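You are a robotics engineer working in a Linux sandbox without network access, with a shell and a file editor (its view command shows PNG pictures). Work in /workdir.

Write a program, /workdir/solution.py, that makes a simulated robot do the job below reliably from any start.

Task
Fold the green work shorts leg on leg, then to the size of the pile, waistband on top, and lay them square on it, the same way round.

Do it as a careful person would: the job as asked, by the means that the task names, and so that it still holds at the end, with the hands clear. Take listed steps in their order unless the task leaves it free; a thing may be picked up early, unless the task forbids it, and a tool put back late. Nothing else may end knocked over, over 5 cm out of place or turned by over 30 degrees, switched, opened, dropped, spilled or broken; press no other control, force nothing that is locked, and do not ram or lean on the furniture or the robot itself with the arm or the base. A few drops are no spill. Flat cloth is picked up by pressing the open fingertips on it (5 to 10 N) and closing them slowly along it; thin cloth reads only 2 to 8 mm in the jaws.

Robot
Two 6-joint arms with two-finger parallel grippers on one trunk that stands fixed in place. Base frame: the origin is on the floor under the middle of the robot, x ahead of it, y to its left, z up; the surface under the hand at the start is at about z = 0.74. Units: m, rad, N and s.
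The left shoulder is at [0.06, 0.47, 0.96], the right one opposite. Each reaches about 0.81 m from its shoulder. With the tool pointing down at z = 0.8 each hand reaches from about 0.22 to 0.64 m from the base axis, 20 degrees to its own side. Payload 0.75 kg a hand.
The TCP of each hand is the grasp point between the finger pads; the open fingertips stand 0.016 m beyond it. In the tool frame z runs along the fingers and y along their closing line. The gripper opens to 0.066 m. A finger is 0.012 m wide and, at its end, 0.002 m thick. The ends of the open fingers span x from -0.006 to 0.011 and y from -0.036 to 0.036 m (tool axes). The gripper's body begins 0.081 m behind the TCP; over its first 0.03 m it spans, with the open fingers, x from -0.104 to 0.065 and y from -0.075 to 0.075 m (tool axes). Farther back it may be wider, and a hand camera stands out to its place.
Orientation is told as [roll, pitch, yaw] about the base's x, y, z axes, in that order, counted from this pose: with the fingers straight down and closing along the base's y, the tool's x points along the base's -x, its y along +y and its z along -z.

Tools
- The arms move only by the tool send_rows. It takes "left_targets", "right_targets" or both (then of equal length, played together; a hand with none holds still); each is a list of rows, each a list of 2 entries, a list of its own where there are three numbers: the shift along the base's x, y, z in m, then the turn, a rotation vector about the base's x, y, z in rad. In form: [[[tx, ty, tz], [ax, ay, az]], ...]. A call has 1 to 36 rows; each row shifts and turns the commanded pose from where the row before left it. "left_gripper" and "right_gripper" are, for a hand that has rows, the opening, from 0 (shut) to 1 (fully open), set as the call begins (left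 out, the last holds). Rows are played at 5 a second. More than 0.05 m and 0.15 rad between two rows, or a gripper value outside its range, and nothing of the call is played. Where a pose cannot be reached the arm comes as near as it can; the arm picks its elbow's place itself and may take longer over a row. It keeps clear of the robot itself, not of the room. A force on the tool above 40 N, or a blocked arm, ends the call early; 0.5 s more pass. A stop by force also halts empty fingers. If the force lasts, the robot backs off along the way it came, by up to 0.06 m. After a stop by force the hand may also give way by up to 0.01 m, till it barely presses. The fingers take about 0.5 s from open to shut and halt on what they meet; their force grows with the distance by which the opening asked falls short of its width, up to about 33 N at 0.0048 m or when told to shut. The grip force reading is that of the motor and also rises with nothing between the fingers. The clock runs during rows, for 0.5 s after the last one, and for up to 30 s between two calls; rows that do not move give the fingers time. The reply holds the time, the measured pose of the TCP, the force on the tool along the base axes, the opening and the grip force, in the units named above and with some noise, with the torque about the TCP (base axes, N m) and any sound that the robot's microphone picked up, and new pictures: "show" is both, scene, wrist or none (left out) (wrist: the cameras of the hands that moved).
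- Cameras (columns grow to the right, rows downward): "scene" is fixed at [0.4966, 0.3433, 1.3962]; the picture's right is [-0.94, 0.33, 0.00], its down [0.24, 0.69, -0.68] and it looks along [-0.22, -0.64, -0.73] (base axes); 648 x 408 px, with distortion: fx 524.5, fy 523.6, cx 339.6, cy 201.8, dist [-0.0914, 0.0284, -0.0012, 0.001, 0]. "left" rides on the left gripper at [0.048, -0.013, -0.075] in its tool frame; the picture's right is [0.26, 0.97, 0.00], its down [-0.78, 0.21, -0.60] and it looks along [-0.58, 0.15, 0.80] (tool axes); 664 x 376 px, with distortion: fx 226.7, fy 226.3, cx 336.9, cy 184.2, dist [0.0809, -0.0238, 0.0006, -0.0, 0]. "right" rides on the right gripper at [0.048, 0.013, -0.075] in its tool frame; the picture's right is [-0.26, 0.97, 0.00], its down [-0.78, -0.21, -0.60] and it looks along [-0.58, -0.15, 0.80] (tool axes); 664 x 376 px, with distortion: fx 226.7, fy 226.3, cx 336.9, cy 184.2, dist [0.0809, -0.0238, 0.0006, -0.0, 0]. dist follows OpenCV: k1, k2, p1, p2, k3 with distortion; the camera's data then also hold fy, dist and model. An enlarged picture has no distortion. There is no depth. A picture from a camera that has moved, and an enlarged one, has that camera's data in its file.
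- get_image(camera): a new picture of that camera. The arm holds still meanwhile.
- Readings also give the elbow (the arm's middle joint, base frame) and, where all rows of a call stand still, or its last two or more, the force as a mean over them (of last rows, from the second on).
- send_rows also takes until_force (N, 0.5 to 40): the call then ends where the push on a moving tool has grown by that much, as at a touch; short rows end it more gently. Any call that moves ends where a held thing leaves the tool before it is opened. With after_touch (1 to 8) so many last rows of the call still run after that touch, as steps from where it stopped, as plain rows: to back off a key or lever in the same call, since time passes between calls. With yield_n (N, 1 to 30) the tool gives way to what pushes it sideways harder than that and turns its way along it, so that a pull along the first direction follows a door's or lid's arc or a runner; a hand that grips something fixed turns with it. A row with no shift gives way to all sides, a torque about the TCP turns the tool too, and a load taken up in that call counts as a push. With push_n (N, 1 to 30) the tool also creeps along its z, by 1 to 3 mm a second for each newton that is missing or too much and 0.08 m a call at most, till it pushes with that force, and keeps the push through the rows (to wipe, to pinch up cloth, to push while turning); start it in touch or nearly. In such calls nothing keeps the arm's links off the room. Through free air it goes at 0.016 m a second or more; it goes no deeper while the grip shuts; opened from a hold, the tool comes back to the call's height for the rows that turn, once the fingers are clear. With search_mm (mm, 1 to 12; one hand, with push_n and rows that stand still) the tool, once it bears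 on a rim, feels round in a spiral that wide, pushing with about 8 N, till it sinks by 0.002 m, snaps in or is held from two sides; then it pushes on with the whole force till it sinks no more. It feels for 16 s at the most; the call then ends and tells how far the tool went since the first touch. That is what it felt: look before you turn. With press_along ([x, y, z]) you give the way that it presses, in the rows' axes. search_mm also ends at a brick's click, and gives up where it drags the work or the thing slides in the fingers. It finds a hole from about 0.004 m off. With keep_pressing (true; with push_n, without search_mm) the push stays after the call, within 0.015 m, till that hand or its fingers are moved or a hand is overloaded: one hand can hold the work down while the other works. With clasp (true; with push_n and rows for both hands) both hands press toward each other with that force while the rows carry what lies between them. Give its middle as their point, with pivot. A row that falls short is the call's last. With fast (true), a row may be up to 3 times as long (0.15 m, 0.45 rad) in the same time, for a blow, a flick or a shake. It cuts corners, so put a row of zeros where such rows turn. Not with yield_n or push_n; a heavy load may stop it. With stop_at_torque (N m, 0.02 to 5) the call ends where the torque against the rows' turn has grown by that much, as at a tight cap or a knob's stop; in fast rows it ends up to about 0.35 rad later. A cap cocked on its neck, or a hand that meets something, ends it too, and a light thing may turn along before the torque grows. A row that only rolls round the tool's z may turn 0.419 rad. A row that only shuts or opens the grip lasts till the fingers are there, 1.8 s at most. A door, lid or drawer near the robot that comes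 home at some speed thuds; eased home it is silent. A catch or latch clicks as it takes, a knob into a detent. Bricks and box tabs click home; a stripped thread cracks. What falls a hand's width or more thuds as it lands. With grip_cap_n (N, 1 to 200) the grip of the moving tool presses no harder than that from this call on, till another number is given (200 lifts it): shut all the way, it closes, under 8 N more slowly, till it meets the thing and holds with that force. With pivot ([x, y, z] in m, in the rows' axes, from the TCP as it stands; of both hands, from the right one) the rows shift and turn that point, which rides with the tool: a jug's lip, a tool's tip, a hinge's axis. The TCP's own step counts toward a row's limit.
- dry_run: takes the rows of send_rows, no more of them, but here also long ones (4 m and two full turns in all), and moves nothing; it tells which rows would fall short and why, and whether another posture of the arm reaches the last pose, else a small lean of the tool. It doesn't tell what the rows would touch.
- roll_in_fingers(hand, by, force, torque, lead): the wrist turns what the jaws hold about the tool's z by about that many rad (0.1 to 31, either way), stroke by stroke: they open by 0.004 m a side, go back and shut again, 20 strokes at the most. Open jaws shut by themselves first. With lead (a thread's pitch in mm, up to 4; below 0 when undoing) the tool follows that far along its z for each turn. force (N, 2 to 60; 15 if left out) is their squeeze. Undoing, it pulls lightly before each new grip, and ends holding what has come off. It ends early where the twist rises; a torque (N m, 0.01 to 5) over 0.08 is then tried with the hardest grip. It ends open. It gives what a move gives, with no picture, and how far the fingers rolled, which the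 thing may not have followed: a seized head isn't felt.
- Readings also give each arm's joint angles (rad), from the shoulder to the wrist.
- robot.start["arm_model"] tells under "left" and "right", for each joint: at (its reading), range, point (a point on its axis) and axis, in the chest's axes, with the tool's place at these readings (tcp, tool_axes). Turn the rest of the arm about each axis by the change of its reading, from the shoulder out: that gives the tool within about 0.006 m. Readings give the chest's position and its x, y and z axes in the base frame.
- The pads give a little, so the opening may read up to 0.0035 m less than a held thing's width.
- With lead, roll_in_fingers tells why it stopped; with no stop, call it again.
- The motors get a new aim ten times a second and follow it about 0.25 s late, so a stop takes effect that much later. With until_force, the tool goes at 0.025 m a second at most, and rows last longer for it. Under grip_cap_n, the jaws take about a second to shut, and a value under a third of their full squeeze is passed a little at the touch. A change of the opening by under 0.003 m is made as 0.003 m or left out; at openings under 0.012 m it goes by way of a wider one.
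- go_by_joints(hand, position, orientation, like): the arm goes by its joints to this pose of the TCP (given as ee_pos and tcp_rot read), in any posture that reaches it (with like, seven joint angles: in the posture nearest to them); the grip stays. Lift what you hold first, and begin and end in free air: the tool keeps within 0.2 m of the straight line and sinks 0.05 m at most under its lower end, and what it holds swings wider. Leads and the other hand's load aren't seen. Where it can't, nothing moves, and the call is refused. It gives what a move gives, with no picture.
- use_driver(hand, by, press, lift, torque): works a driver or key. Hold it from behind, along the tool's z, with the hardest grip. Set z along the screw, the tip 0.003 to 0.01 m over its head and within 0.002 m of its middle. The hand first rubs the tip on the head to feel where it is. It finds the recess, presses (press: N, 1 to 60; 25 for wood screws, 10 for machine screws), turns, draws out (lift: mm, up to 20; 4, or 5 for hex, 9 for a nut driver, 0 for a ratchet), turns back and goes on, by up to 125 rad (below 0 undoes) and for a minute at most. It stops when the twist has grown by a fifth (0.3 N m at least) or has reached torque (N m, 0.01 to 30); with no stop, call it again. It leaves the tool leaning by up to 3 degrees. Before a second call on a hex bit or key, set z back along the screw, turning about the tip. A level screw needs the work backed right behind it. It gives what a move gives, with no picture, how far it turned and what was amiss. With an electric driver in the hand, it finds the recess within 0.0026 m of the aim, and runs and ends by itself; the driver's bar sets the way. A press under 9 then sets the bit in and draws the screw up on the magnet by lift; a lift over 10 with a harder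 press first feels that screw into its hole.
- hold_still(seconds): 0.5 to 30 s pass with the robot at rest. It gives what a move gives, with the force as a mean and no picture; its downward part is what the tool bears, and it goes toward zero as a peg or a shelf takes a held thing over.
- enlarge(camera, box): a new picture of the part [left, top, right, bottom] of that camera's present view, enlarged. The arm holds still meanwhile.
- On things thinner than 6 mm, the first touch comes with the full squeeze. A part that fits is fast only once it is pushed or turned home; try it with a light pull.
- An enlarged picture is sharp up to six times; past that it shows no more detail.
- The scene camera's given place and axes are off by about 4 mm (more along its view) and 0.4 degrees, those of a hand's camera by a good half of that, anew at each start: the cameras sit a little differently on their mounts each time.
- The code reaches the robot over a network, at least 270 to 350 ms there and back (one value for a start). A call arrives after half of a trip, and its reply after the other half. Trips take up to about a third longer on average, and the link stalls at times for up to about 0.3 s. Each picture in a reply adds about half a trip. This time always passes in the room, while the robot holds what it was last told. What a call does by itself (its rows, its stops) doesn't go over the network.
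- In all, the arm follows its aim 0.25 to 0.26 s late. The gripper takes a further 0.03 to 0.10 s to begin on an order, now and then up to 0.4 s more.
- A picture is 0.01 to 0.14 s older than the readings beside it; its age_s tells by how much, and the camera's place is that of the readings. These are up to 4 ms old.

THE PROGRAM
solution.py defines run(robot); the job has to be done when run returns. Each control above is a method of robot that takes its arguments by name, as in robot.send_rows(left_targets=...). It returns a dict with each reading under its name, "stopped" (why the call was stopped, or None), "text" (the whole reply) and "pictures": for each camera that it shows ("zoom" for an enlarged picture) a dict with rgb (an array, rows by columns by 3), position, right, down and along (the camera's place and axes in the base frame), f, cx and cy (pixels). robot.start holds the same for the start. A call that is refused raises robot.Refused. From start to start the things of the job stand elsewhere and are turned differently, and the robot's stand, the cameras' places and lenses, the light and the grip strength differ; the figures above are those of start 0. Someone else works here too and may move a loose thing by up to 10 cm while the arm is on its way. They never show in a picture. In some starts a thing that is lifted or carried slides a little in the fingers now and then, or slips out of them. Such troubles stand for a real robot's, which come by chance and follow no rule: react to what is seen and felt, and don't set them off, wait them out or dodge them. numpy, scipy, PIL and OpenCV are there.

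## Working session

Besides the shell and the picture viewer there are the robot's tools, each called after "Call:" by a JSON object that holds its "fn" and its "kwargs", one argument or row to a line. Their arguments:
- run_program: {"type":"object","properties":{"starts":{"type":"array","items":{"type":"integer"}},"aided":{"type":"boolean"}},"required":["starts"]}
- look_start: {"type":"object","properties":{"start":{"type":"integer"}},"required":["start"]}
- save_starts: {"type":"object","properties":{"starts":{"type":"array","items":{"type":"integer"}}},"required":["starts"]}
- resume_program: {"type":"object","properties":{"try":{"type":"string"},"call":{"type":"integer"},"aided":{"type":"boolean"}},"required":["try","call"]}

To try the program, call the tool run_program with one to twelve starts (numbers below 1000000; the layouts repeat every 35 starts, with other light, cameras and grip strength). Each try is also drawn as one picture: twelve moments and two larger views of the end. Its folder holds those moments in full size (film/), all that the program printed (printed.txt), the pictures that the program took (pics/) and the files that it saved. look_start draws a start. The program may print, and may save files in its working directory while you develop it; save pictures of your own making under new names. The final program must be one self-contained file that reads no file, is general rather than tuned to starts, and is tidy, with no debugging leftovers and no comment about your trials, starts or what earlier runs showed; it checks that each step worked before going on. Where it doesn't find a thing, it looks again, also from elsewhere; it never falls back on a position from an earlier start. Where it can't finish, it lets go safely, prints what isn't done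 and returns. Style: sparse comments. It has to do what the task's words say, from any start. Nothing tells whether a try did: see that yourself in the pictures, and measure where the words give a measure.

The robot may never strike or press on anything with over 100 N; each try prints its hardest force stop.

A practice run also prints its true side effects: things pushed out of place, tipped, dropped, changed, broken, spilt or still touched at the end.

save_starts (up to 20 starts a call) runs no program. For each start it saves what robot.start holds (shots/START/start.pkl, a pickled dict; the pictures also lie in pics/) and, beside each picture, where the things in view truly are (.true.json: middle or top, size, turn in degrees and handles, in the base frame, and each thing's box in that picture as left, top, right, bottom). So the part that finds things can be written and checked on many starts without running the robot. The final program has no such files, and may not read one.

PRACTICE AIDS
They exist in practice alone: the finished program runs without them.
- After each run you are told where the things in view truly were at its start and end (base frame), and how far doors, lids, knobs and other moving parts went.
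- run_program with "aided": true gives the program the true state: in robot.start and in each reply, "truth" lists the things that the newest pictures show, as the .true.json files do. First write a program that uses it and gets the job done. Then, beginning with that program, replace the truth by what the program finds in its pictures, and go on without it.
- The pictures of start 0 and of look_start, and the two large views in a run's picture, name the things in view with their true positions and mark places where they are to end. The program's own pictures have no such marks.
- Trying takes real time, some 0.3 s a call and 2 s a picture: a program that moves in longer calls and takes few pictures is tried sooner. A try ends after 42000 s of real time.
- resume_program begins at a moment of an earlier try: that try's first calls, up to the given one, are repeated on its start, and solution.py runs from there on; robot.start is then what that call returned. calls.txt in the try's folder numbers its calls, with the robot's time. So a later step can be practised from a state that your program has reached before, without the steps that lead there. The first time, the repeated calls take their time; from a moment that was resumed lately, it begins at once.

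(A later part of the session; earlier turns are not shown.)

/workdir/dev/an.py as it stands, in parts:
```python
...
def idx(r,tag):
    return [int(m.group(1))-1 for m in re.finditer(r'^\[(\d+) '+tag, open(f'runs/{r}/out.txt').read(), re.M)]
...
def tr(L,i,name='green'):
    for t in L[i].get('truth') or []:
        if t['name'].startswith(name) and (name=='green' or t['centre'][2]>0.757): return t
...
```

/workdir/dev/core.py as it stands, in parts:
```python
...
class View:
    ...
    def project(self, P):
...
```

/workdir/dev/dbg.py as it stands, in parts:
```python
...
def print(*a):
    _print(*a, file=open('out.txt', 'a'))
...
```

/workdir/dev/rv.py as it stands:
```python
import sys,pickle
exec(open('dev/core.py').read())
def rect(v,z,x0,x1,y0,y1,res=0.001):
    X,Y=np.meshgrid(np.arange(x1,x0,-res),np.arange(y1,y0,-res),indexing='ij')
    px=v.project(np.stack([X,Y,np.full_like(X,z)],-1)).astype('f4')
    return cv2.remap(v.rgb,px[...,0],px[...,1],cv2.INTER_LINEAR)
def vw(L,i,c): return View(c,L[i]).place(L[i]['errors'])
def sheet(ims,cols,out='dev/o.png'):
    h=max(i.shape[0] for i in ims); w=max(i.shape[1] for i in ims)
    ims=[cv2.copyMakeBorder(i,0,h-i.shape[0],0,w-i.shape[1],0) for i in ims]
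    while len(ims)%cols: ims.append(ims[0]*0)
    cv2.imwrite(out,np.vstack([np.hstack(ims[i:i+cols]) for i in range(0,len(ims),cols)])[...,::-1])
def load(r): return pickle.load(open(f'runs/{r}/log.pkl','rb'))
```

```bash
cd /workdir; cat dev/j4.py | head -420
```

```text
# ---------------------------------------------------------------- finding things

class Trouble(Exception):
    pass


class Slip(Trouble):
    def __init__(self):
        super().__init__('the shorts slipped out of the fingers')


Thing = namedtuple('Thing', 'name shape rim levels enough eyes')
BOTH = {'left': 0.17, 'right': -0.17}
SPREAD_OUT = Thing('spread shorts', FLAT, 'rim', (ZT - 0.002, ZT + 0.002), 0.27, BOTH)
LEG_ON_LEG = Thing('halved shorts', HALVED, 'rim', (ZT + 0.002, ZT + 0.014), 0.4, BOTH)
PACKAGE = Thing('folded shorts', FOLDED, 'rim', (ZT + 0.008, ZT + 0.016), 0.3, {'left': 0.1})
PILE = Thing('pile', FOLDED, 'tan_rim', (0.76, 0.768), 0.5, {'right': 0.0})
ON_PILE = PACKAGE._replace(levels=(0.778, 0.79), eyes=PILE.eyes)


def over(hand, xy, yaw):
    """A stand for looking down, as near to the place as the hand gets."""
    way = np.maximum(xy, [0.32, -1]) - SHOULDER[hand][:2]
    return SHOULDER[hand][:2] + way * min(1, 0.55 / np.linalg.norm(way)), 1.03, D(yaw), D(-12)


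def find(rig, thing, views, guess, span):
    """The thing's pose and edges. Where too little of it shows, the hands look again from other sides."""
    middle = loc(guess, *thing.shape.P.mean(0))
    for yaws in ((), (-60, 60), (-110, 0)):
        if yaws:
            views = [v for yaw in yaws for v in rig.look(**{h: over(h, middle + [0, y], SIDE[h] * yaw) for h, y in thing.eyes.items()})]
            span = np.maximum(span, (0.14, 0.14, 0.4))
        edges = gather(views, *thing.levels, thing.rim)
        pose = locate(thing.shape, edges, guess, span)
        note('find', thing.name, pose, support(thing.shape, edges, pose))
        if support(thing.shape, edges, pose)[0] > thing.enough:
            return pose, edges
    raise Trouble(f'the {thing.name} could not be made out')


def survey(rig):
    """Calibrates arms and cameras on the spread shorts; their pose and the pile's."""
    looks = [rig.views()]
    for yaw, z in ((50, 0.93), (0, 1.0), (80, 1.03)):
        looks.append(rig.look(left=([0.36, 0.25], z, D(-yaw), D(-10)), right=([0.36, -0.1], z, D(yaw), D(-10))))
        pose = locate(FLAT, gather(looks[-2], ZT, ZT), np.array([0.22, 0.04, 0]))
        rig.errors, poses = calibrate(looks, [pose] * len(looks), rig.errors)
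        if support(FLAT, gather(looks[-1], ZT, ZT), poses[-1])[0] > 0.45:
            break
    else:
        raise Trouble('the spread shorts could not be made out')
    views = looks[0] + rig.look(right=([0.38, -0.45], 1.04, 0, D(-15)))
    pile = find(rig, PILE, views, np.array([0.43, -0.5, 0]), (0.2, 0.22, 0.6))[0]
    note('survey', poses[-1], pile, support(FLAT, gather(looks[-1], ZT, ZT), poses[-1]))
    return poses[-1], pile


def pile_stands(pile):
    return [(loc(pile, -0.03, 0.0), 1.04, pile[2], D(-20)), (loc(pile, -0.02, 0.09), 1.04, pile[2] + D(80), D(-12))]


def find_spread(rig, guess):
    """The poses of the seat and of each leg."""
    views = rig.look(left=(loc(guess, 0.38, 0.05), 0.95, guess[2], D(8)), right=(loc(guess, 0.08, -0.05), 0.95, guess[2], D(-15)))
    pose, edges = find(rig, SPREAD_OUT, views, guess, (0.1, 0.1, 0.25))
    seat = refine(SEAT, edges, pose)
    legs = {h: locate(LEG[h], edges, seat, (0.03, 0.03, 0.16)) for h in HANDS}
    note('flat', seat, support(SEAT, edges, seat), *[x for h in HANDS for x in (legs[h], support(LEG[h], edges, legs[h]))])
    return seat, legs


def find_halved(rig, guess, pile):
    """The halved shorts' pose and edges, and the pile's pose."""
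    a = guess[2]
    views = rig.look(left=(loc(guess, 0.34, -0.08), 0.99, a - D(90), D(-15)), right=(loc(guess, 0.05, -0.14), 0.99, a, D(-15)))
    lefts = [(loc(guess, 0.4, -0.11), 0.99, a - D(180), D(-15)), (loc(guess, 0.27, -0.19), 0.99, a - D(270), D(-15))]
    above = [v for left, right in zip(lefts, pile_stands(pile)) for v in rig.look(left=left, right=right)]
    pile = find(rig, PILE, above, pile, (0.13, 0.13, 0.3))[0]
    return *find(rig, LEG_ON_LEG, views + above, guess, (0.06, 0.06, 0.2)), pile


# ---------------------------------------------------------------- leg on leg

def slide(rig, start, end, level):
    """Slides the spread shorts from one pose to another under both hands, which press about that far up from the hems."""
    ks = np.linspace(0, 1, 7)
    spots = np.array([(s, l) for s in np.arange(0.08, 0.43, 0.02) for l in np.arange(-0.26, 0.27, 0.02)
                      if abs(l) < np.interp(s, *HALF[5:-1].T) - 0.05 and (s > 0.24 or abs(l) > 0.08)])
    swing = end[2] - start[2]
    track = np.array([(1 - k) * loc(start, 0.23) + k * loc(end, 0.23) + (spots - [0.23, 0]) @ rot2(start[2] + k * swing).T for k in ks])
    cost = {}
    for h in HANDS:
        r = np.linalg.norm(track - SHOULDER[h][:2], axis=2)
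        cost[h] = 5 * np.maximum(r.max(0) - 0.6, 0) + 10 * np.maximum(0.26 - track[..., 0].min(0), 0) + 10 * np.maximum(0.3 - r.min(0), 0)
    apart = np.linalg.norm(spots[:, None] - spots, axis=2)
    off = np.linalg.norm((spots[:, None] + spots) / 2 - [level, 0], axis=2)
    order = (track[:, :, None, 1] - track[:, None, :, 1]).min(0)
    total = cost['left'][:, None] + cost['right'] - np.minimum(apart, 0.34) + 0.7 * off
    total += 5 * np.maximum(0.24 - apart, 0) + 5 * np.maximum(0.1 - order, 0)
    pick = np.unravel_index(total.argmin(), total.shape)
    rig.stroke({h: [rig.lean(h, at(p, ZT), ori(swing * (k - 0.5)), 0.025) for p, k in zip(track[:, i], ks)] for h, i in zip(HANDS, pick)}, 0.035)


def in_reach(rig, seat):
    spots = {'left': loc(seat, 0.44), 'right': loc(seat, 0.03)}
    note('reach', [rig.strain(h, *rig.spot(h, xy, seat[2]), 0.015) for h, xy in spots.items()], spots['right'], np.linalg.norm(spots['left'] - SHOULDER['left'][:2]))
    return spots['right'][0] > 0.205 and all(rig.strain(h, *rig.spot(h, xy, seat[2]), 0.015) < 0.008 for h, xy in spots.items())


def bring_in_reach(rig, seat):
    """Slides the shorts to where one hand reaches the hems and the other the waistband."""
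    for _ in range(2):
        x = np.clip(seat[0] - 0.02, 0.232, 0.26)
        goal = np.array([x, np.clip(seat[1], 0.02, 0.055), D(22 + (x - 0.232) * 100)])
        if seat[0] < 0.205:
            ahead = np.array([0.235, (seat[1] + goal[1]) / 2, seat[2]])
            slide(rig, seat, ahead, 0.34)
            seat = ahead
        slide(rig, seat, goal, 0.23)
        seat, legs = find_spread(rig, goal)
        if in_reach(rig, seat):
            return seat, legs
    raise Trouble('the shorts could not be brought within reach')


def close_legs(rig, seat, legs):
    """Draws each leg straight, then pushes the two together; the expected pose of the gap between their hems."""
    ways = {h: (loc(legs[h], 0.11, 0.168 * k), loc(seat, 0.116, 0.17 * k), loc(seat, 0.118, 0.121 * k)) for h, k in SIDE.items()}
    rig.stroke({h: [rig.lean(h, at(p, ZT), ori(seat[2]), 0.02) for p in way] for h, way in ways.items()}, 0.015)
    return np.r_[loc(seat, 0.037), seat[2]]


def grasp(rig, spots, force):
    for attempt in range(3):
        rig.pinch(spots, force + attempt)
        spots = {h: spot for h, spot in spots.items() if not rig.holds(h)}
        if not spots:
            return
        rig.rise(spots, 0.05)
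        rig.hover(spots, 1)
    raise Trouble('the cloth could not be pinched')


def take_hems(rig, seat, legs):
    """Lifts the inner corners of both hems in one pinch; how far inside the hems it lies, or None if a leg was missed."""
    guess = close_legs(rig, seat, legs)
    rig.move({'left': rig.route('left', at(loc(seat, 0.3, 0.2), 0.93), ori(seat[2] + D(60), D(-5)))}, grip=1)
    rig.hover({'right': rig.spot('right', guess, seat[2], 0, 4)}, 1, 0.04, show='wrist', hold=1)
    view = rig.view('right')
    line, contrast = seam(view, guess, 0.06)
    line = line if contrast > 0.06 else guess
    left, right = (loc(line, hem_edge(view, line, k) + 0.016, 0.03 * k + HEM_AIM) for k in SIDE.values())
    yaw = seat[2] + np.clip(wrap(heading(left - right) - np.pi / 2 - seat[2]), -0.25, 0.25)
    spots = {'right': rig.spot('right', (left + right) / 2, yaw, 0, 4)}
    note('hem', guess, line, contrast, left, right)
    rig.hover(spots, 1, 0.025)
    grasp(rig, spots, 8)
    tip, R = rig.pose('right')
    place = np.r_[tip[:2], seat[2]]

    def along(s, z):
        return rig.lean('right', at(loc(place, s), ZT + z), R)

    # A leg that was missed stays where its corner lay.
    rig.move({'right': along(0.05, 0.08)}, show='wrist')
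    view = rig.view('right')
    corners = [loc(place, np.arange(0, 0.012, 0.002)[:, None], k * np.arange(0.012, 0.04, 0.002)) for k in SIDE.values()]
    stayed = [view.sample(view.green, view.project(at(corner, ZT))).mean() for corner in corners]
    note('hems', rig.width('right'), stayed, tip[:2] - (left + right) / 2)
    if rig.holds('right') and max(stayed) < 0.5:
        rig.move({'right': along(0.01, 0.1)})
        return 0.016 + (tip[:2] - (left + right) / 2) @ u(seat[2])
    rig.move({'right': along(-0.012, 0.02)})
    rig.press({'right': along(-0.008, 0.002)}, 3)
    rig.release(['right'])


class Bar:
    """Both hands holding cloth on a line, from the first hand to the second, which is aimed higher by the given share."""

    def __init__(self, rig, first, second, yaws, span=None, higher=0.0):
        A, B = rig.pose(first)[0], rig.pose(second)[0]
        self.rig, self.middle, self.angle, self.higher = rig, (A + B)[:2] / 2, heading(B - A), higher
        self.start = np.linalg.norm((B - A)[:2])
        self.span = span or self.start + 0.002
        self.hands = {h: (k, yaw, p[2], Rot.from_matrix(ori(self.angle + yaw).T @ rig.goal(h)[1]).as_rotvec())
                      for h, k, yaw, p in zip((first, second), (-0.5, 0.5), yaws, (A, B))}

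    def poses(self, middle, angle, z, done=1.0):
        span = self.start + min(1, 2 * done) * (self.span - self.start)
        poses = {}
        for h, (k, yaw, low, lean) in self.hands.items():
            tip = at(middle + k * span * u(angle), max(z + (k > 0) * self.higher * (z - ZT), low if done < 1 else 0))
            arm = heading(tip - SHOULDER[h])
            R = ori(np.clip(angle + yaw, arm - 2.7, arm + 2.7)) @ turn((1 - done) * lean)
            poses[h] = self.rig.lean(h, tip, R, 0.01 if z < 0.8 else -0.005)
        return poses

    def play(self, steps):
        if not self.rig.move({h: [q[h] for q in steps] for h in HANDS}, show='both') and all(map(self.rig.holds, HANDS)):
            self.rig.move(steps[-1], step=0.03)
        return all(map(self.rig.holds, HANDS))

    def lift(self, middle, angle, height):
        """Lifts the cloth till it hangs; if a hand loses it, the other puts it back."""
        steps = [self.poses(self.middle + (middle - self.middle) * k**1.5, self.angle + wrap(angle - self.angle) * k**1.5,
                            ZT + height * min(1, 1.25 * k), k) for k in np.linspace(0, 1, 11)[1:]]
        if not self.play(steps):
            self.play([q for q in steps[::-1] if q['left'][0][2] <= self.rig.pose('left')[0][2] + 0.01] or steps[:1])
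            self.rig.release(HANDS)
            raise Slip()

    def lay(self, start, end, angle, top, bottom):
        steps = [self.poses(start + (end - start) * k, angle, ZT + bottom + (top - bottom) * (1 - k**1.17)) for k in np.linspace(0, 1, 9)[1:]]
        if not self.play(steps):
            self.play(steps[-1:])


def clearance(pile):
    """How far to the left of the usual place the folds must be laid."""
    return np.clip(max(loc(pile, s, 0.16)[1] for s in (-0.14, 0.1)) + 0.27, 0, 0.025)


def hang_and_lay(rig, seat, inset, pile):
    """Adds the waistband's middle to the held hems, lets the legs fall together and lays them down; their expected pose."""
    rig.hover({'left': rig.spot('left', loc(seat, 0.44), seat[2], 0, 2.5)}, 1, show='wrist', hold=1)
    guess = np.r_[loc(seat, 0.42), seat[2] + np.pi]
    line, contrast = seam(rig.view('left'), guess, 0.026)
    note('waist', guess, line, contrast)
    if contrast < 0.05 or np.linalg.norm(line[:2] - guess[:2]) > 0.025:
        line = guess
    grasp(rig, {'left': rig.spot('left', loc(np.r_[line[:2], seat[2]], 0.02, -0.013), seat[2], 0, 2.5)}, 8)
    bar = Bar(rig, 'right', 'left', (0, 0), (rig.pose('left')[0][:2] - seat[:2]) @ u(seat[2]) + 0.002 - inset)
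    note('span', bar.start, bar.span)
    angle = D(82)
    end = np.array([0.265, -0.19 + clearance(pile)]) + bar.span / 2 * u(angle)
    top = end + 0.305 * u(angle - np.pi / 2)
    bar.lift(top, angle, 0.315)
    bar.lay(top, end, angle, 0.28, 0.012)
    guess = np.r_[rig.pose('left')[0][:2] - rot2(angle + D(3)) @ [0.44, -0.02], angle + D(3)]
    rig.release(HANDS)
    return guess


def fold_legs(rig, seat, pile):
    seat, legs = bring_in_reach(rig, seat)
    for attempt in range(4):
        if attempt:
            seat, legs = find_spread(rig, seat)
            if not in_reach(rig, seat):
                seat, legs = bring_in_reach(rig, seat)
        inset = take_hems(rig, seat, legs)
        if inset is not None:
            with suppress(Slip):
                return hang_and_lay(rig, seat, inset, pile)
    raise Trouble('the shorts could not be lifted by both hems')


# ---------------------------------------------------------------- to the pile's size

def fold_line(pose, edges):
    """The two places to pinch for a fold as long and as wide as the pile, and its slant."""
    lines = [border(edges, loc(pose, s, l), pose[2] + D(facing), length) for s, l, facing, length in
             ((0.48, -0.11, 0, 0.17), (0.22, 0, 90, 0.08), (0.35, 0, 90, 0.22), (0.08, -0.314, -84.7, 0.15), (0.225, -0.2865, -80, 0.07))]
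    waist, crotch, back, leg, hip = (np.array([usual, 0]) if line is None else line for line, usual in zip(lines, (0, -0.018, -0.011, -0.003, -0.006)))
    width = 0.303 + back[0] + 0.06 * back[1] + leg[0] - 0.08 * leg[1]
    slant = np.clip((WIDTH - width) / 1.8, 0, 0.03)
    s = 0.48 + waist[0] - LENGTH
    inner, outer = crotch[0] - 0.022, -0.256 - hip[0]
    spare = min(inner - outer - 0.216, 0) / 2
    note('line', lines, width, slant)
    return loc(pose, s + slant / 2, inner - spare), loc(pose, s - slant / 2, outer + spare), slant / 0.216


def tuck_legs(rig, pose, edges, pile):
    """Lifts the halved shorts at the fold and lays the waist part over the legs. The right hand keeps its corner."""
    A, B, slant = fold_line(pose, edges)
    g = heading(B - A)
    note('across', A, B, np.linalg.norm(B - A))
    spots = {'left': rig.spot('left', A, g - np.pi, D(-6)), 'right': rig.spot('right', B, g)}
    rig.move({'left': rig.route('left', at(A + [0, 0.03], 0.86), spots['left'][1]),
              'right': rig.route('right', at(B - [0, 0.07], 0.88), ori(g, 0.2))}, grip=1)
    rig.hover(spots, 1, hold=1)
    grasp(rig, spots, 7)
    bar = Bar(rig, 'left', 'right', (-np.pi, 0), higher=HIGHER)
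    angle = D(-41)
    end = np.array([0.285, -0.06 + clearance(pile)]) + bar.span / 2 * u(angle)
    top = end + 0.235 * u(angle + np.pi / 2)
    bar.lift(top, angle, 0.228)
    bar.lay(top, end, angle, 0.195, 0.02)
    angle += np.pi / 2 + slant
    guess = np.r_[rig.pose('left')[0][:2] - rot2(angle) @ [-0.12, 0.133], angle]
    rig.release(['left'])
    return guess


def fold_across(rig, pose, pile):
    for _ in range(3):
        pose, edges, pile = find_halved(rig, pose, pile)
        note('halved', pose, support(HALVED, edges, pose), 0, 'pile', pile)
        with suppress(Slip):
            return tuck_legs(rig, pose, edges, pile), pile
    raise Slip()


# ---------------------------------------------------------------- onto the pile

def tow_path(start, end, hitch):
    """Grip places and headings that draw the folded shorts from one pose to another, like a trailer."""
    trail, slant = 0.165, heading(-hitch) + D(4.5)
    axle = hitch + trail * u(slant)
    way = np.linalg.norm(loc(end, *axle) - loc(start, *axle))
    count = int(np.clip(way / 0.025, 4, 18))

    def path(x):
        angles = np.r_[start[2], x[1:], end[2]]
        axles = loc(start, *axle) - x[0] * np.cumsum(u((angles[1:] + angles[:-1]) / 2 + slant).T, 0)
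        return axles - trail * u(angles[1:] + slant).T, angles[1:]

    def cost(x):
        places, angles = path(x)
        reach = np.linalg.norm(places - SHOULDER['right'][:2], axis=1)
        beyond = np.vstack([places + 0.19 * u(angles - 0.32).T, places + 0.12 * u(angles - 1.0).T]) - end[:2]
        limits = np.r_[reach - 0.69, 0.23 - places[:, 0], np.minimum(beyond[:, 0] - 0.17, -0.04 - beyond[:, 1])]
        steer = np.diff(np.r_[start[2], angles]) * np.interp(x[0] * np.arange(count)[::-1], [0, 0.15], [2.5, 1])
        return np.r_[(places[-1] - loc(end, *hitch)) / 0.003, steer / np.sqrt(0.8 * way / count), np.maximum(limits, 0) / 0.004]

    return path(least_squares(cost, np.r_[way / count, np.linspace(start[2], end[2], count + 1)[1:-1]], x_scale=0.03).x)


def watch(rig, pose):
    """A pose from which the left camera looks along the waistband."""
    band = loc(pose, 0.134, 0.06)
    eyes = SHOULDER['left'][:2] + np.concatenate([r * u(np.arange(-1.15, -0.2, 0.03)).T for r in (0.45, 0.5, 0.55, 0.6)])
    p = (eyes - band) @ rot2(pose[2])
    eye = eyes[np.argmin(abs(p[:, 1] - 0.3) + 2 * abs(p[:, 0]))]
    pitch = np.arctan2(np.linalg.norm(band - eye) + 0.09, 0.38) - D(14)
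    return rig.lean('left', at(eye, 1.1), ori(heading(band - eye), pitch))


def follow(pile, views, tolerance):
    """The pile's pose anew, if the views show that it was moved."""
    edges = gather(views, 0.761, 0.761, PILE.rim)
    seen = locate(FOLDED, edges, pile, (0.12, 0.12, 0.3))
    gain = support(FOLDED, edges, seen)[0] - support(FOLDED, edges, pile)[0]
    note('follow', seen - pile, gain, support(FOLDED, edges, seen)[0])
    return seen if gain > 0.12 and np.linalg.norm((seen - pile) * [1, 1, 0.15]) > tolerance else pile


def tow(rig, pose, slant, pile):
    """Draws the shorts onto the pile by their lifted corner, steering by the waistband; where both then lie."""
    hitch = (rig.pose('right')[0][:2] - pose[:2]) @ rot2(pose[2])
    lag = np.zeros(3)
    for rest, trust in ((0.25, 0.9), (0.15, 0.8), (0.09, 0.3), (0.045, 0.3), (0.0, 0.3)):
        goal = np.r_[loc(pile, *LEAD[:2]), pile[2] + LEAD[2]]
        places, angles = tow_path(pose, goal, hitch)
        ahead = np.r_[np.cumsum(np.linalg.norm(np.diff(places[::-1], axis=0), axis=1))[::-1], 0]
        last = np.argmin(abs(ahead - rest))
        tips = at(places, np.interp(ahead, [0, 0.12], [0.797, 0.84])) + lag
        path = [rig.lean('right', tip, ori(a - np.pi / 2)) for tip, a in zip(tips[:last + 1], angles)]
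        angle = angles[last]
        whole = rig.move({'right': path, 'left': watch(rig, np.r_[places[last] - rot2(angle) @ hitch, angle])}, step=0.035, hold=1, show='wrist')
        tip, views = rig.pose('right')[0], [rig.view(h) for h in HANDS]
        if whole:
            lag = np.clip(rig.goal('right')[0] - tip, -0.015, 0.015)
        else:
            angle = angles[np.argmin(np.linalg.norm(places - tip[:2], axis=1))]
        band = border(gather(views[:1], 0.77, 0.77), tip[:2] + rot2(angle) @ ([0.12, 0.06] - hitch), angle + slant, 0.17, 0.06)
        note('tow', hitch, tip, places[last], np.degrees(angle), band, len(places), last, np.linalg.norm(places[-1] - loc(goal, *hitch)))
        # Lifting the corner draws the waistband's near end back.
        if band is not None and abs(band[1]) < 0.3:
            angle += trust * (band[1] + D(3))
        pose = np.r_[tip[:2] - rot2(angle) @ hitch, angle]
        if rest > 0.1:
            pile = follow(pile, views, 0.025)
        if not rig.holds('right'):
            break
    return pose, pile


def look_down(rig, pose):
    return [v for stand in pile_stands(pose) for v in rig.look(right=stand, left=([0.36, 0.25], 1.0, D(-60), 0)) if v.camera == 'right']


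def lies_on(pile, xy):
    return np.abs((xy - pile[:2]) @ rot2(pile[2])).max() < 0.14


def take_corner(rig, pose, pile):
    """Finds the folded shorts again and pinches the outer end of their fold."""
    thing = ON_PILE if lies_on(pile, pose[:2]) else PACKAGE._replace(eyes=PILE.eyes)
    pose, _, slant = bounds(*find(rig, thing, look_down(rig, pose), pose, (0.15, 0.15, 0.6)))
    corner = loc(pose, -0.1, -0.085)
    spots = {'right': rig.spot('right', corner, pose[2] - np.pi / 2, z=0.782 if lies_on(pile, corner) else 0.752)}
    rig.hover(spots, 1, 0.04)
    grasp(rig, spots, 7)
    return pose, slant


def lay_on_pile(rig, guess, pile):
    a = guess[2]
    views = rig.look(left=(loc(guess, 0.04, 0.1), 1.0, a - D(180), D(-12))) + rig.look(left=(loc(guess, -0.02, 0.11), 1.0, a - D(90), D(-12)))
    pose, size, slant = bounds(*find(rig, PACKAGE, [v for v in views if v.camera == 'left'], guess, (0.04, 0.04, 0.16)))
    note('package', pose, size, slant)
    pile = follow(pile, views, 0.055)
    for _ in range(3):
        if not rig.holds('right'):
            pose, slant = take_corner(rig, pose, pile)
        pose, pile = tow(rig, pose, slant, pile)
        rig.release(['right'])
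        if np.linalg.norm(pose[:2] - pile[:2]) < 0.04:
            return pile
    raise Slip()


def check(rig, pile):
    pose, size, _ = bounds(*find(rig, ON_PILE, look_down(rig, pile), pile, (0.06, 0.06, 0.2)))
```

```bash
cd /workdir; sed -n 418,470p dev/j4.py; ls runs | tail -14; grep -E "^\[|^==" runs/022_start8/out.txt | tail -40 | cut -c1-220
```

```text
def check(rig, pile):
    pose, size, _ = bounds(*find(rig, ON_PILE, look_down(rig, pile), pile, (0.06, 0.06, 0.2)))
    shift, swing = (pose[:2] - pile[:2]) @ rot2(pile[2]), wrap(pose[2] - pile[2])
    note('end', shift, np.degrees(swing), size)
    if max(abs(size - PILE_SIZE)) > 0.025:
        raise Trouble(f'the folded shorts measure {size[0]:.3f} by {size[1]:.3f} m')
    if max(abs(shift) + abs(size - PILE_SIZE) / 2) > 0.025 or abs(swing) > D(8):
        raise Trouble(f'they lie {np.linalg.norm(shift):.3f} m and {np.degrees(swing):.0f} degrees off the pile')


def let_go(rig):
    """Sets down what the hands still hold and draws them clear."""
    holding = [h for h in HANDS if rig.holds(h)]
    rig.settle(HANDS)
    if holding:
        rig.move({h: rig.lean(h, at(rig.pose(h)[0], min(rig.pose(h)[0][2], 0.8)), rig.pose(h)[1]) for h in holding}, step=0.03)
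    rig.release(HANDS)


def run(robot):
    rig = Rig(robot)
    undone = 'folding the shorts and laying them on the pile'
    try:
        pose, pile = survey(rig)
        pose = fold_legs(rig, pose, pile)
        undone = "folding the shorts to the pile's size and laying them on it"
        pose, pile = fold_across(rig, pose, pile)
        undone = 'laying the shorts neatly and square on the pile'
        check(rig, lay_on_pile(rig, pose, pile))
        print('The shorts lie folded on the pile.')
    except (Trouble, robot.Refused) as trouble:
        with suppress(robot.Refused):
            let_go(rig)
        print(f'Not done: {undone} ({trouble}).')


PILE_SIZE = np.array([0.274, 0.31])
LENGTH, WIDTH = 0.263, 0.311
HEM_AIM = 0.004
LEAD = -0.001, 0.004, D(0.5)
HIGHER = 0.11
021_start4
021_start8
022_start0
022_start1
022_start11
022_start17
022_start19
022_start28
022_start3
022_start31
022_start6
022_start7
022_start8
022_start9
== line [[-0.0008, 0.0911], [-0.0177, 0.1182], [-0.0106, 0.0489], [-0.0078, -0.0512], [-0.0039, -0.0256]] 0.2916 0.0186
== across [0.2913, 0.022] [0.497, -0.0466] 0.2168
[40 tuck_legs<fold_across] t=89.1 wall=1712  
[41 hover<tuck_legs] t=90.8 wall=1719  
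[42 press<pinch] t=92.7 wall=1764  
[43 pinch<grasp] t=94.1 wall=1809  
[44 pinch<grasp] t=95.3 wall=1845  
[45 stay<pinch] t=96.8 wall=1893  
[46 stay<pinch] t=98.3 wall=1948  
[47 stay<pinch] t=99.8 wall=2012  
[48 stay<pinch] t=101.6 wall=2098  
[49 play<lift] t=104.4 wall=2217  
[50 play<lay] t=107.7 wall=2331  
[51 stay<release] t=109.9 wall=2419  
[52 rise<release] t=111.4 wall=2497  
[53 look<lay_on_pile] t=114.9 wall=2614  
[54 look<lay_on_pile] t=119.4 wall=2764  
== find folded shorts [0.4541, -0.0593, 0.8601] [0.9318, 0.9487]
== package [0.4482, -0.0561, 0.8674] [0.2785, 0.3046] 0.0011
== follow [0.0046, 0.0074, 0.0161] 0.1293 0.4722
[55 tow<lay_on_pile] t=125.0 wall=3022  
== tow [-0.1111, -0.0914] [0.594, -0.5292, 0.8168] [0.5982, -0.5411] 45.4132 [0.0283, -0.1232] 18 11 0.0018
== follow [0.0055, 0.001, -0.0036] 0.018 0.3842
[56 tow<lay_on_pile] t=129.2 wall=3233  
== tow [-0.1111, -0.0914] [0.4291, -0.5647, 0.8434] [0.4246, -0.5583] -13.7999 [-0.0147, 0.1152] 7 3 0.0157
== follow [-0.0011, -0.0024, -0.0106] 0.0018 0.3806
[57 tow<lay_on_pile] t=131.1 wall=3318  
== tow [-0.1111, -0.0914] [0.3916, -0.5541, 0.8274] [0.3923, -0.5541] -16.1371 None 4 0 0.0046
[58 tow<lay_on_pile] t=132.9 wall=3404  
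== tow [-0.1111, -0.0914] [0.3541, -0.5581, 0.8136] [0.3523, -0.559] -20.3916 [0.0088, -0.065] 4 1 0.0042
[59 tow<lay_on_pile] t=134.8 wall=3487  
== tow [-0.1111, -0.0914] [0.321, -0.5801, 0.7987] [0.321, -0.5808] -18.1105 None 4 3 0.0046
[60 stay<release] t=137.5 wall=3581  
[61 rise<release] t=139.0 wall=3590  
[62 look<look_down] t=142.4 wall=3598  
[63 look<look_down] t=146.3 wall=3606  
== find folded shorts [0.4508, -0.5384, -0.4683] [0.4829, 0.8889]
== end [0.0024, -0.002] -8.8904 [0.2717, 0.2953]
[64 stay<release] t=148.6 wall=3610  
[65 rise<release] t=150.1 wall=3613  
```

```bash
cd /workdir; cat /tmp/h1.py; cat /tmp/h2.py; cat /tmp/k8.py
```

```text
exec(open('dev/an.py').read())
import glob
mm=lambda x:np.round(1000*np.array(x)).astype(int).tolist()
ns=sys.argv[2:] or sorted((d.split('start')[1] for d in glob.glob(f'runs/{sys.argv[1]}_start*')),key=int)
ims=[];rows=[]
for n in ns:
    r=sys.argv[1]+'_start'+n; L=load(r); NN=pickle.load(open(f'runs/{r}/notes.pkl','rb')); N={a[0]:(i,a) for i,a in NN}
    last=open(f'runs/{r}/out.txt').read().strip().split('\n')[-1]
    hems=[np.round(a[2],2).tolist() for i,a in NN if a[0]=='hems']
    if 'end' not in N: print(n,hems,last); continue
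    e=N['end'][1]; pk=N['package'][1]; pile=np.array(N['halved'][1][5]); out=[n,'bare',hems,'pred',mm(N['line'][1][2:4]),'pk',mm(pk[2]),'hitch',mm(N['tow'][1][1]),'| end',mm(e[3]),mm(e[1]),round(e[2],1)]
    t=tr(L,len(L)-1)
    if t:
        P=[tr(L,i,'folded') for i in range(len(L)) if tr(L,i,'folded')][-1]
        g=lambda q:((np.array(q)[...,:2]-P['centre'][:2])@rot2(D(P['yaw']+90)))
        allp=g(t['corners']+t['own_corners']+[t['neck']]); lo,hi=allp.min(0),allp.max(0)
        ed=[hi[0]-.139,-.139-lo[0],hi[1]-.1585,-.1585-lo[1]]; rows.append(np.r_[hi-lo,ed,e[2]/1000])
        out+=['| true',mm(hi-lo),'w/f/s/o',mm(ed),'top',t['top_z']]
    print(*out,'' if last.startswith('The') else last[-50:])
    T=Top([vw(L,i,'right') for i in [i for i in range(len(L)) if 'right' in L[i]['pictures']][-2:]],pile,0.785,-0.19,0.19,-0.2,0.2,0.00125)
    T.im=np.clip(T.im*(170/np.percentile(T.im[...,1],85)),0,255).astype('u1')
    T.poly(Shape([(-.139,-.1585),(.139,-.1585),(.139,.1585),(-.139,.1585)])); T.text(n); ims.append(T.im)
if rows: print('mean',mm(np.mean(rows,0)),'sd',mm(np.std(rows,0)))
sheet(ims,4)
exec(open('dev/an.py').read())
r=sys.argv[1].replace('_','_start'); L=load(r); ims=[]
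def br(im): return np.clip(im*(170/np.percentile(im[...,1],85)),0,255).astype('u1')
for a in sys.argv[2:]:
    k=int(a[:-1]); c={'s':'scene','l':'left','r':'right'}[a[-1]]
    if c in L[k-1]['pictures']:
        im=cv2.resize(br(L[k-1]['pictures'][c]['rgb']),None,fx=1,fy=1,interpolation=cv2.INTER_AREA); cv2.putText(im,a,(5,20),0,0.6,(255,255,0),2); ims.append(im)
sheet(ims,2)
exec(open('dev/an.py').read())
import glob
mm=lambda x:np.round(1000*np.array(x)).astype(int).tolist()
dg=lambda x:np.round(np.degrees(wrap(np.array(x))),1).tolist()
DATA=[]
for b in sys.argv[1:]:
  for d in sorted(glob.glob(f'runs/{b}_start*'),key=lambda d:int(d.split('start')[1])):
    r=d[5:]
    L=load(r); NN=pickle.load(open(d+'/notes.pkl','rb'))
    N={a[0]:(i,a) for i,a in NN}
    if 'end' not in N or idx(r,'hover<take_corner'): continue
    ip=N['package'][0]-1; pk=np.array(N['package'][1][1]); sl=N['package'][1][3]
    t0=tr(L,ip); tip0=pose(L,ip,'right')[0]
    pts=lambda t:np.array([t['neck'],np.mean(t['own_corners'][2:],0),t['own_corners'][0],t['own_corners'][1],t['centre']])
    b0=np.array([heading(q-tip0) for q in pts(t0)])
    st=[];out=[]
    for i,a in NN:
        if a[0]!='tow': continue
        t=tr(L,i-1); tip=pose(L,i-1,'right')[0]
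        if t is None: out.append(None); continue
        b1=np.array([heading(q-tip) for q in pts(t)])
        true=pk[2]+wrap(b1-b0)
        out.append([*np.round(np.degrees(true[[0,4]]-D(a[4]))).astype(int).tolist(),None if a[5] is None else round(np.degrees(a[5][1]))])
        st.append(dict(i=i-1,tip=tip,true=true,model=D(a[4]),band=a[5],t=t))
    print(r,round(np.degrees(N['halved'][1][5][2])),out)
    DATA.append(dict(r=r,pk=pk,slant=sl,pile=np.array(N['halved'][1][5]),tip0=tip0,st=st,hitch=np.array(N['tow'][1][1]),t0=t0))
pickle.dump(DATA,open('/tmp/tow.pkl','wb'))
```

```bash
cd /workdir; python3 /tmp/h2.py 022_8 55l 55r 56l 56r 57l 57r; grep -A3 -E "^\[5[5-9]" runs/022_start8/out.txt | grep -E "^\[|^    r" | cut -c1-200; python3 - <<'E'
exec(open('dev/an.py').read())
L=load('022_start8')
for i in range(52,len(L)):
    for t in L[i].get('truth') or []:
        if t['name'].startswith('folded'): print(i+1,t['name'],t['centre'],t['yaw'])
E
```

```text
[55 tow<lay_on_pile] t=125.0 wall=3022  
    r [ 0.594 -0.529  0.817] [-44.3  -2.1  -0.8] err [ -4.  12. -23.] [ 0.8  2.1 -0.2] F [22.8, -2.4, -2.6] Tx 0.1 w 0.0066
[56 tow<lay_on_pile] t=129.2 wall=3233  
    r [ 0.429 -0.565  0.843] [-103.8    0.7   -1.2] err [ 0.  6. -9.] [ 1.2 -0.7 -0. ] F [13.6, -3.1, -3.9] Tx 0.26 w 0.0068
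[57 tow<lay_on_pile] t=131.1 wall=3318  
    r [ 0.392 -0.554  0.827] [-106.1    0.8   -1. ] err [-0.  6. -7.] [ 1.  -0.8 -0. ] F [12.3, -3.8, -5.4] Tx 0.28 w 0.0068
[58 tow<lay_on_pile] t=132.9 wall=3404  
    r [ 0.354 -0.558  0.814] [-110.3    0.6   -0.7] err [ 1.  7. -4.] [ 0.7 -0.6 -0.1] F [12.0, -2.1, -4.4] Tx 0.24 w 0.0068
[59 tow<lay_on_pile] t=134.8 wall=3487  
    r [ 0.321 -0.58   0.799] [-108.1    0.5   -0.4] err [ 1.  7. -2.] [ 0.4 -0.5 -0. ] F [11.4, -3.3, -5.1] Tx 0.23 w 0.0068
53 folded work shorts [0.447, -0.513, 0.748] -110.0
53 folded work shorts [0.455, -0.529, 0.764] -108.0
54 folded work shorts [0.447, -0.513, 0.748] -110.0
54 folded work shorts [0.455, -0.529, 0.764] -108.0
55 folded work shorts [0.455, -0.529, 0.764] -108.0
55 folded work shorts [0.447, -0.513, 0.748] -110.0
56 folded work shorts [0.455, -0.529, 0.764] -108.0
56 folded work shorts [0.447, -0.513, 0.748] -110.0
57 folded work shorts [0.433, -0.522, 0.764] -118.0
57 folded work shorts [0.446, -0.513, 0.748] -111.0
58 folded work shorts [0.433, -0.522, 0.764] -118.0
58 folded work shorts [0.446, -0.513, 0.748] -111.0
59 folded work shorts [0.433, -0.522, 0.764] -118.0
59 folded work shorts [0.446, -0.513, 0.748] -111.0
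60 folded work shorts [0.433, -0.522, 0.764] -118.0
60 folded work shorts [0.446, -0.513, 0.748] -111.0
61 folded work shorts [0.433, -0.522, 0.764] -118.0
61 folded work shorts [0.446, -0.513, 0.748] -111.0
62 folded work shorts [0.433, -0.522, 0.764] -118.0
62 folded work shorts [0.446, -0.513, 0.748] -111.0
63 folded work shorts [0.433, -0.522, 0.764] -118.0
63 folded work shorts [0.446, -0.513, 0.748] -111.0
64 folded work shorts [0.433, -0.522, 0.764] -118.0
64 folded work shorts [0.446, -0.513, 0.748] -111.0
65 folded work shorts [0.433, -0.522, 0.764] -118.0
65 folded work shorts [0.446, -0.513, 0.748] -111.0
```

View /workdir/dev/o.png

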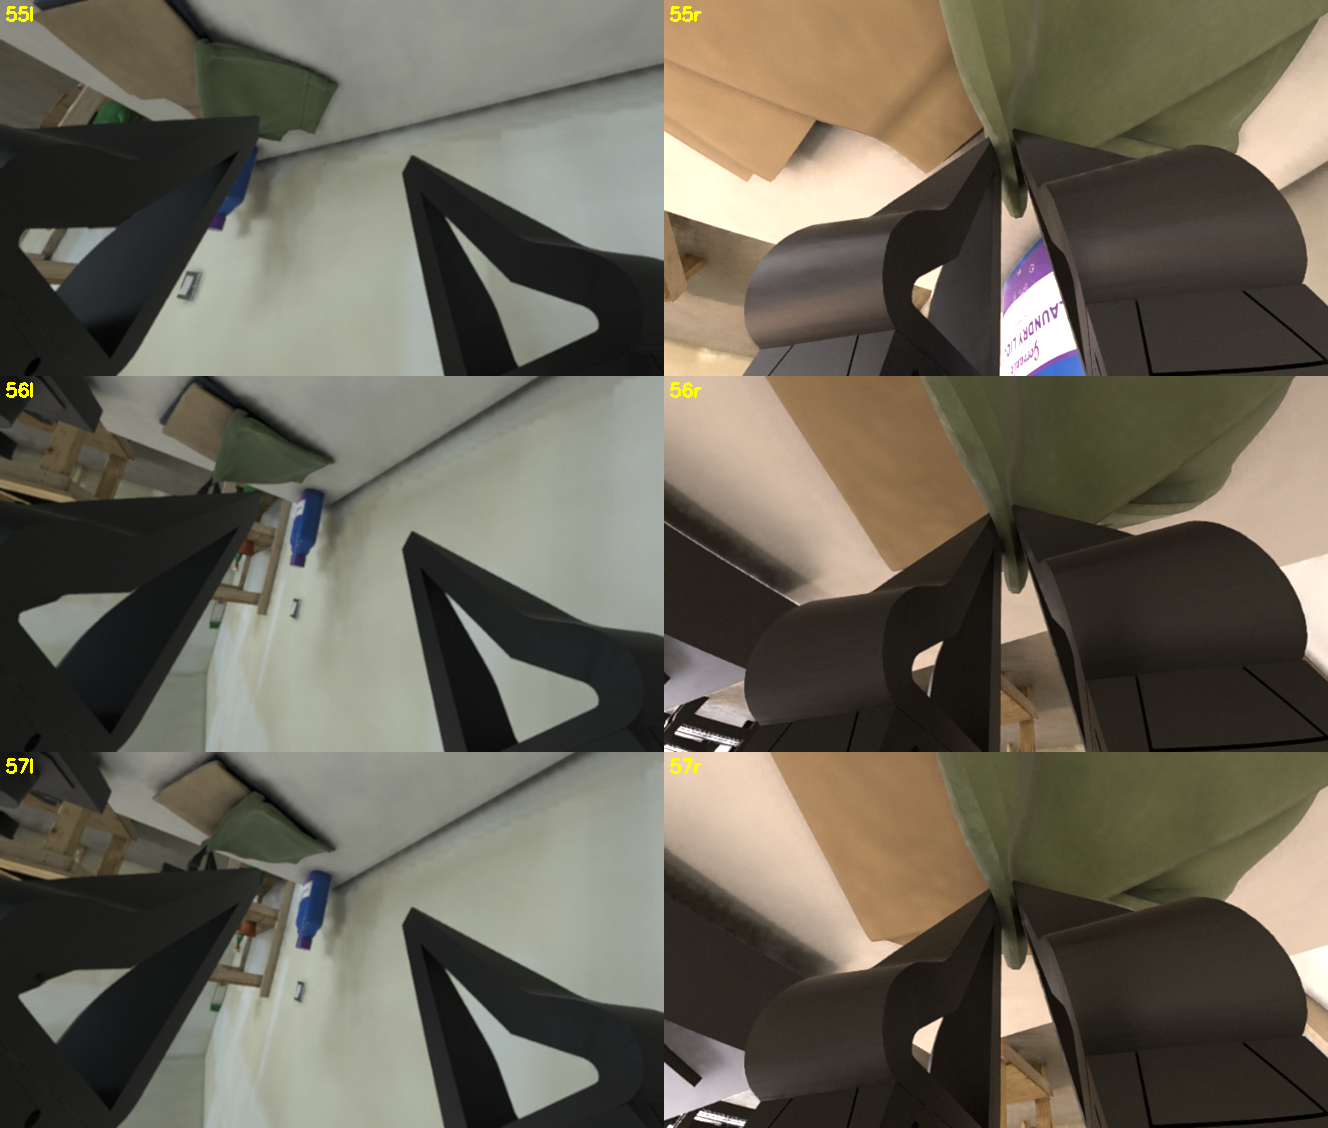

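```bash
cd /workdir; cat > /tmp/p1.py <<'E'
exec(open('dev/an.py').read())
import glob
for b in sys.argv[1:]:
  out=[]
  for d in sorted(glob.glob(f'runs/{b}_start*'),key=lambda d:int(d.split('start')[1])):
    r=d[5:]
    try: L=load(r)
    except Exception as e: continue
    P=[(i,tr(L,i,'folded')) for i in range(len(L)) if tr(L,i,'folded')]
    if not P: continue
    a,bb=P[0][1],P[-1][1]
    out.append((r.split('start')[1],round(a['yaw']+90),int(1000*np.linalg.norm(np.array(a['centre'])-bb['centre'])),round(bb['yaw']-a['yaw'])))
  print(b,out)
E
python3 /tmp/p1.py 017 018 019 020 021 022; ls runs/022_start8 runs/022_start8/film; cat dev/an.py
```

```text
017 [('0', -10, 0, 0), ('5', 20, 0, 0), ('6', -5, 0, 0), ('7', 21, 0, 0), ('9', -3, 0, 0), ('11', -7, 0, 0), ('13', -7, 0, 0), ('14', -1, 1, 0), ('15', 4, 0, 0), ('18', 6, 0, 0), ('19', -8, 0, 0), ('33', 10, 0, 0)]
018 [('5', 20, 0, 0), ('6', -5, 0, 0), ('7', 21, 0, 0), ('9', -3, 0, 0), ('10', 17, 0, 0), ('11', -7, 0, 0), ('14', -1, 0, 0), ('15', 4, 0, 0), ('18', 6, 0, 0), ('19', -8, 0, 0), ('26', 0, 0, 0), ('33', 10, 0, 0)]
019 [('0', -10, 0, 0), ('5', 20, 0, 0), ('15', 4, 0, 0), ('22', 26, 0, 0), ('23', -10, 0, 0), ('24', 2, 1, 0), ('25', 7, 0, 0), ('27', 4, 0, 0), ('29', 17, 0, 0), ('30', 11, 0, 0), ('32', -3, 0, 0), ('34', 9, 0, 0)]
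020 [('0', -10, 0, 0), ('5', 20, 0, 0), ('15', 4, 0, 0), ('19', -8, 0, 0), ('22', 26, 0, 0), ('23', -10, 0, 0), ('24', 2, 0, 0), ('25', 7, 0, 0), ('27', 4, 0, 0), ('30', 11, 0, 0), ('33', 10, 0, 0), ('34', 9, 0, 0)]
021 [('2', 1, 0, 0), ('4', 3, 0, 0), ('8', -18, 0, 0), ('10', 17, 0, 0), ('12', 9, 0, 0), ('13', -7, 0, 0), ('16', 22, 0, 0), ('19', -8, 0, 0), ('26', 0, 0, 0), ('31', -16, 0, 0), ('33', 10, 0, 0), ('34', 9, 0, 0)]
022 [('0', -10, 0, 0), ('1', 8, 0, 0), ('3', -2, 0, 0), ('6', -5, 0, 0), ('7', 21, 0, 0), ('8', -18, 23, -10), ('9', -3, 0, 0), ('11', -7, 0, 0), ('17', -2, 0, 0), ('19', -8, 0, 0), ('28', -7, 0, 0), ('31', -16, 0, 0)]
runs/022_start8:
calls.txt
film
film.png
log.pkl
notes.pkl
out.txt
pics
printed.txt
solution.py

runs/022_start8/film:
00_0s.png
01_6s.png
02_24s.png
03_34s.png
04_52s.png
05_65s.png
06_82s.png
07_91s.png
08_108s.png
09_119s.png
10_142s.png
11_150s.png
exec(open('dev/rv.py').read()); exec(open('dev/rig.py').read())
import re
np.set_printoptions(precision=3,suppress=True,linewidth=220,legacy='1.25')
def idx(r,tag):
    return [int(m.group(1))-1 for m in re.finditer(r'^\[(\d+) '+tag, open(f'runs/{r}/out.txt').read(), re.M)]
def notes(r,tag):
    return [eval('['+re.sub(r'(?<=[\]\d}e]) (?=[\[\d\-{N\'a-z])',', ',l[len(tag)+4:].strip()).replace('pile','"pile"')+']') for l in open(f'runs/{r}/out.txt') if l.startswith('== '+tag+' ')]
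def pose(L,i,h):
    g=Rig.__new__(Rig); g.errors=L[i]['errors']; g.now=L[i]; return g.pose(h)
def tr(L,i,name='green'):
    for t in L[i].get('truth') or []:
        if t['name'].startswith(name) and (name=='green' or t['centre'][2]>0.757): return t
def angs(R):
    a = np.degrees(Rot.from_matrix(R @ DOWN).as_euler('ZXY')); return np.array([a[0], -a[2], a[1]]).round(1)
class Top:
    def __init__(s,views,p,z,s0,s1,l0,l1,res=0.001):
        s.p,s.res,s.s1,s.l1=np.array(p),res,s1,l1
        S,Lt=np.meshgrid(np.arange(s1,s0,-res),np.arange(l1,l0,-res),indexing='ij')
        P=s.p[:2]+np.stack([S,Lt],-1)@rot2(p[2]).T
        ims=[]
        for v in views:
            px=v.project(np.dstack([P,np.full_like(S,z)])).astype('f4')
            im=cv2.remap(v.rgb,px[...,0],px[...,1],cv2.INTER_LINEAR).astype('f4')
            d=np.linalg.norm(P-v.o[:2],axis=2)
            ok=cv2.erode((cv2.blur(im,(5,5))[...,1]>55).astype('u1'),np.ones((9,9),'u1')) if len(views)>1 else 1
            ims.append((im,ok*np.exp(-d/0.02)+1e-20))
        s.im=(sum(i*w[...,None] for i,w in ims)/sum(w for i,w in ims)[...,None]).astype('u1').copy()
    def px(s,q):
        q=(np.array(q)[...,:2]-s.p[:2])@rot2(s.p[2]); return np.stack([(s.l1-q[...,1])/s.res,(s.s1-q[...,0])/s.res],-1).round().astype('i4')
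    def poly(s,shape,p=None,c=(255,0,0)):
        p=s.p if p is None else np.array(p); cv2.polylines(s.im,[s.px(p[:2]+shape.polygon@rot2(p[2]).T)],True,c,1)
    def dot(s,q,c=(255,255,0)): cv2.circle(s.im,tuple(int(x) for x in s.px(q)),3,c,-1)
    def text(s,t): cv2.putText(s.im,str(t),(5,20),0,0.6,(255,255,0),2)
```

```bash
cd /workdir; python3 - <<'E'
exec(open('dev/an.py').read())
ims=[]
for r in ('021_start8','022_start8','021_start31','022_start31'):
    L=load(r); ii=idx(r,'tow<')
    for i in ii[:4]:
        v=vw(L,i,'left')
        c=v.project([0.55,-0.5,0.77]).astype(int)
        im=np.clip(v.rgb*(190/np.percentile(v.rgb[...,1],85)),0,255).astype('u1')
        im=cv2.copyMakeBorder(im,100,100,100,100,cv2.BORDER_CONSTANT)[c[1]+100-60:c[1]+100+60,c[0]+100-100:c[0]+100+100]
        im=cv2.resize(im[::-1,::-1],None,fx=2,fy=2,interpolation=cv2.INTER_CUBIC); cv2.putText(im,f'{r} {i+1}',(5,20),0,0.6,(255,255,0),2); ims.append(im)
sheet(ims,4)
E
grep -E "^== tow" runs/021_start8/out.txt runs/022_start31/out.txt | cut -c1-200
```

```text
runs/021_start8/out.txt:== tow [-0.1162, -0.0965] [0.5613, -0.518, 0.8205] [0.5653, -0.5295] 38.2682 [0.0071, -0.0902] 18 11 0.0009
runs/021_start8/out.txt:== tow [-0.1162, -0.0965] [0.496, -0.5908, 0.8437] [0.4946, -0.5894] 21.9849 None 7 2 0.0017
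runs/021_start8/out.txt:== tow [-0.1162, -0.0965] [0.385, -0.5859, 0.8274] [0.3825, -0.5833] -7.9645 None 4 1 0.0017
runs/021_start8/out.txt:== tow [-0.1162, -0.0965] [0.3637, -0.5828, 0.8158] [0.3632, -0.5819] -13.0789 None 4 0 0.0043
runs/021_start8/out.txt:== tow [-0.1162, -0.0965] [0.3156, -0.5856, 0.7996] [0.3143, -0.5862] -20.1052 None 4 3 0.0052
runs/022_start31/out.txt:== tow [-0.1091, -0.09] [0.5425, -0.5357, 0.8204] [0.5457, -0.5463] 38.6866 [0.011, -0.0369] 18 11 0.0007
runs/022_start31/out.txt:== tow [-0.1091, -0.09] [0.4683, -0.5996, 0.8405] [0.4656, -0.5998] 21.2057 [0.0067, -0.0596] 7 2 0.0006
runs/022_start31/out.txt:== tow [-0.1091, -0.09] [0.4195, -0.6048, 0.8404] [0.4187, -0.602] 6.7012 [-0.0002, -0.0868] 4 0 0.0006
runs/022_start31/out.txt:== tow [-0.1091, -0.09] [0.3562, -0.6003, 0.8169] [0.3577, -0.5996] -9.5219 None 4 1 0.0024
runs/022_start31/out.txt:== tow [-0.1091, -0.09] [0.3127, -0.6021, 0.8013] [0.3111, -0.6041] -16.3544 [0.0113, 0.0456] 4 3 0.0022
```

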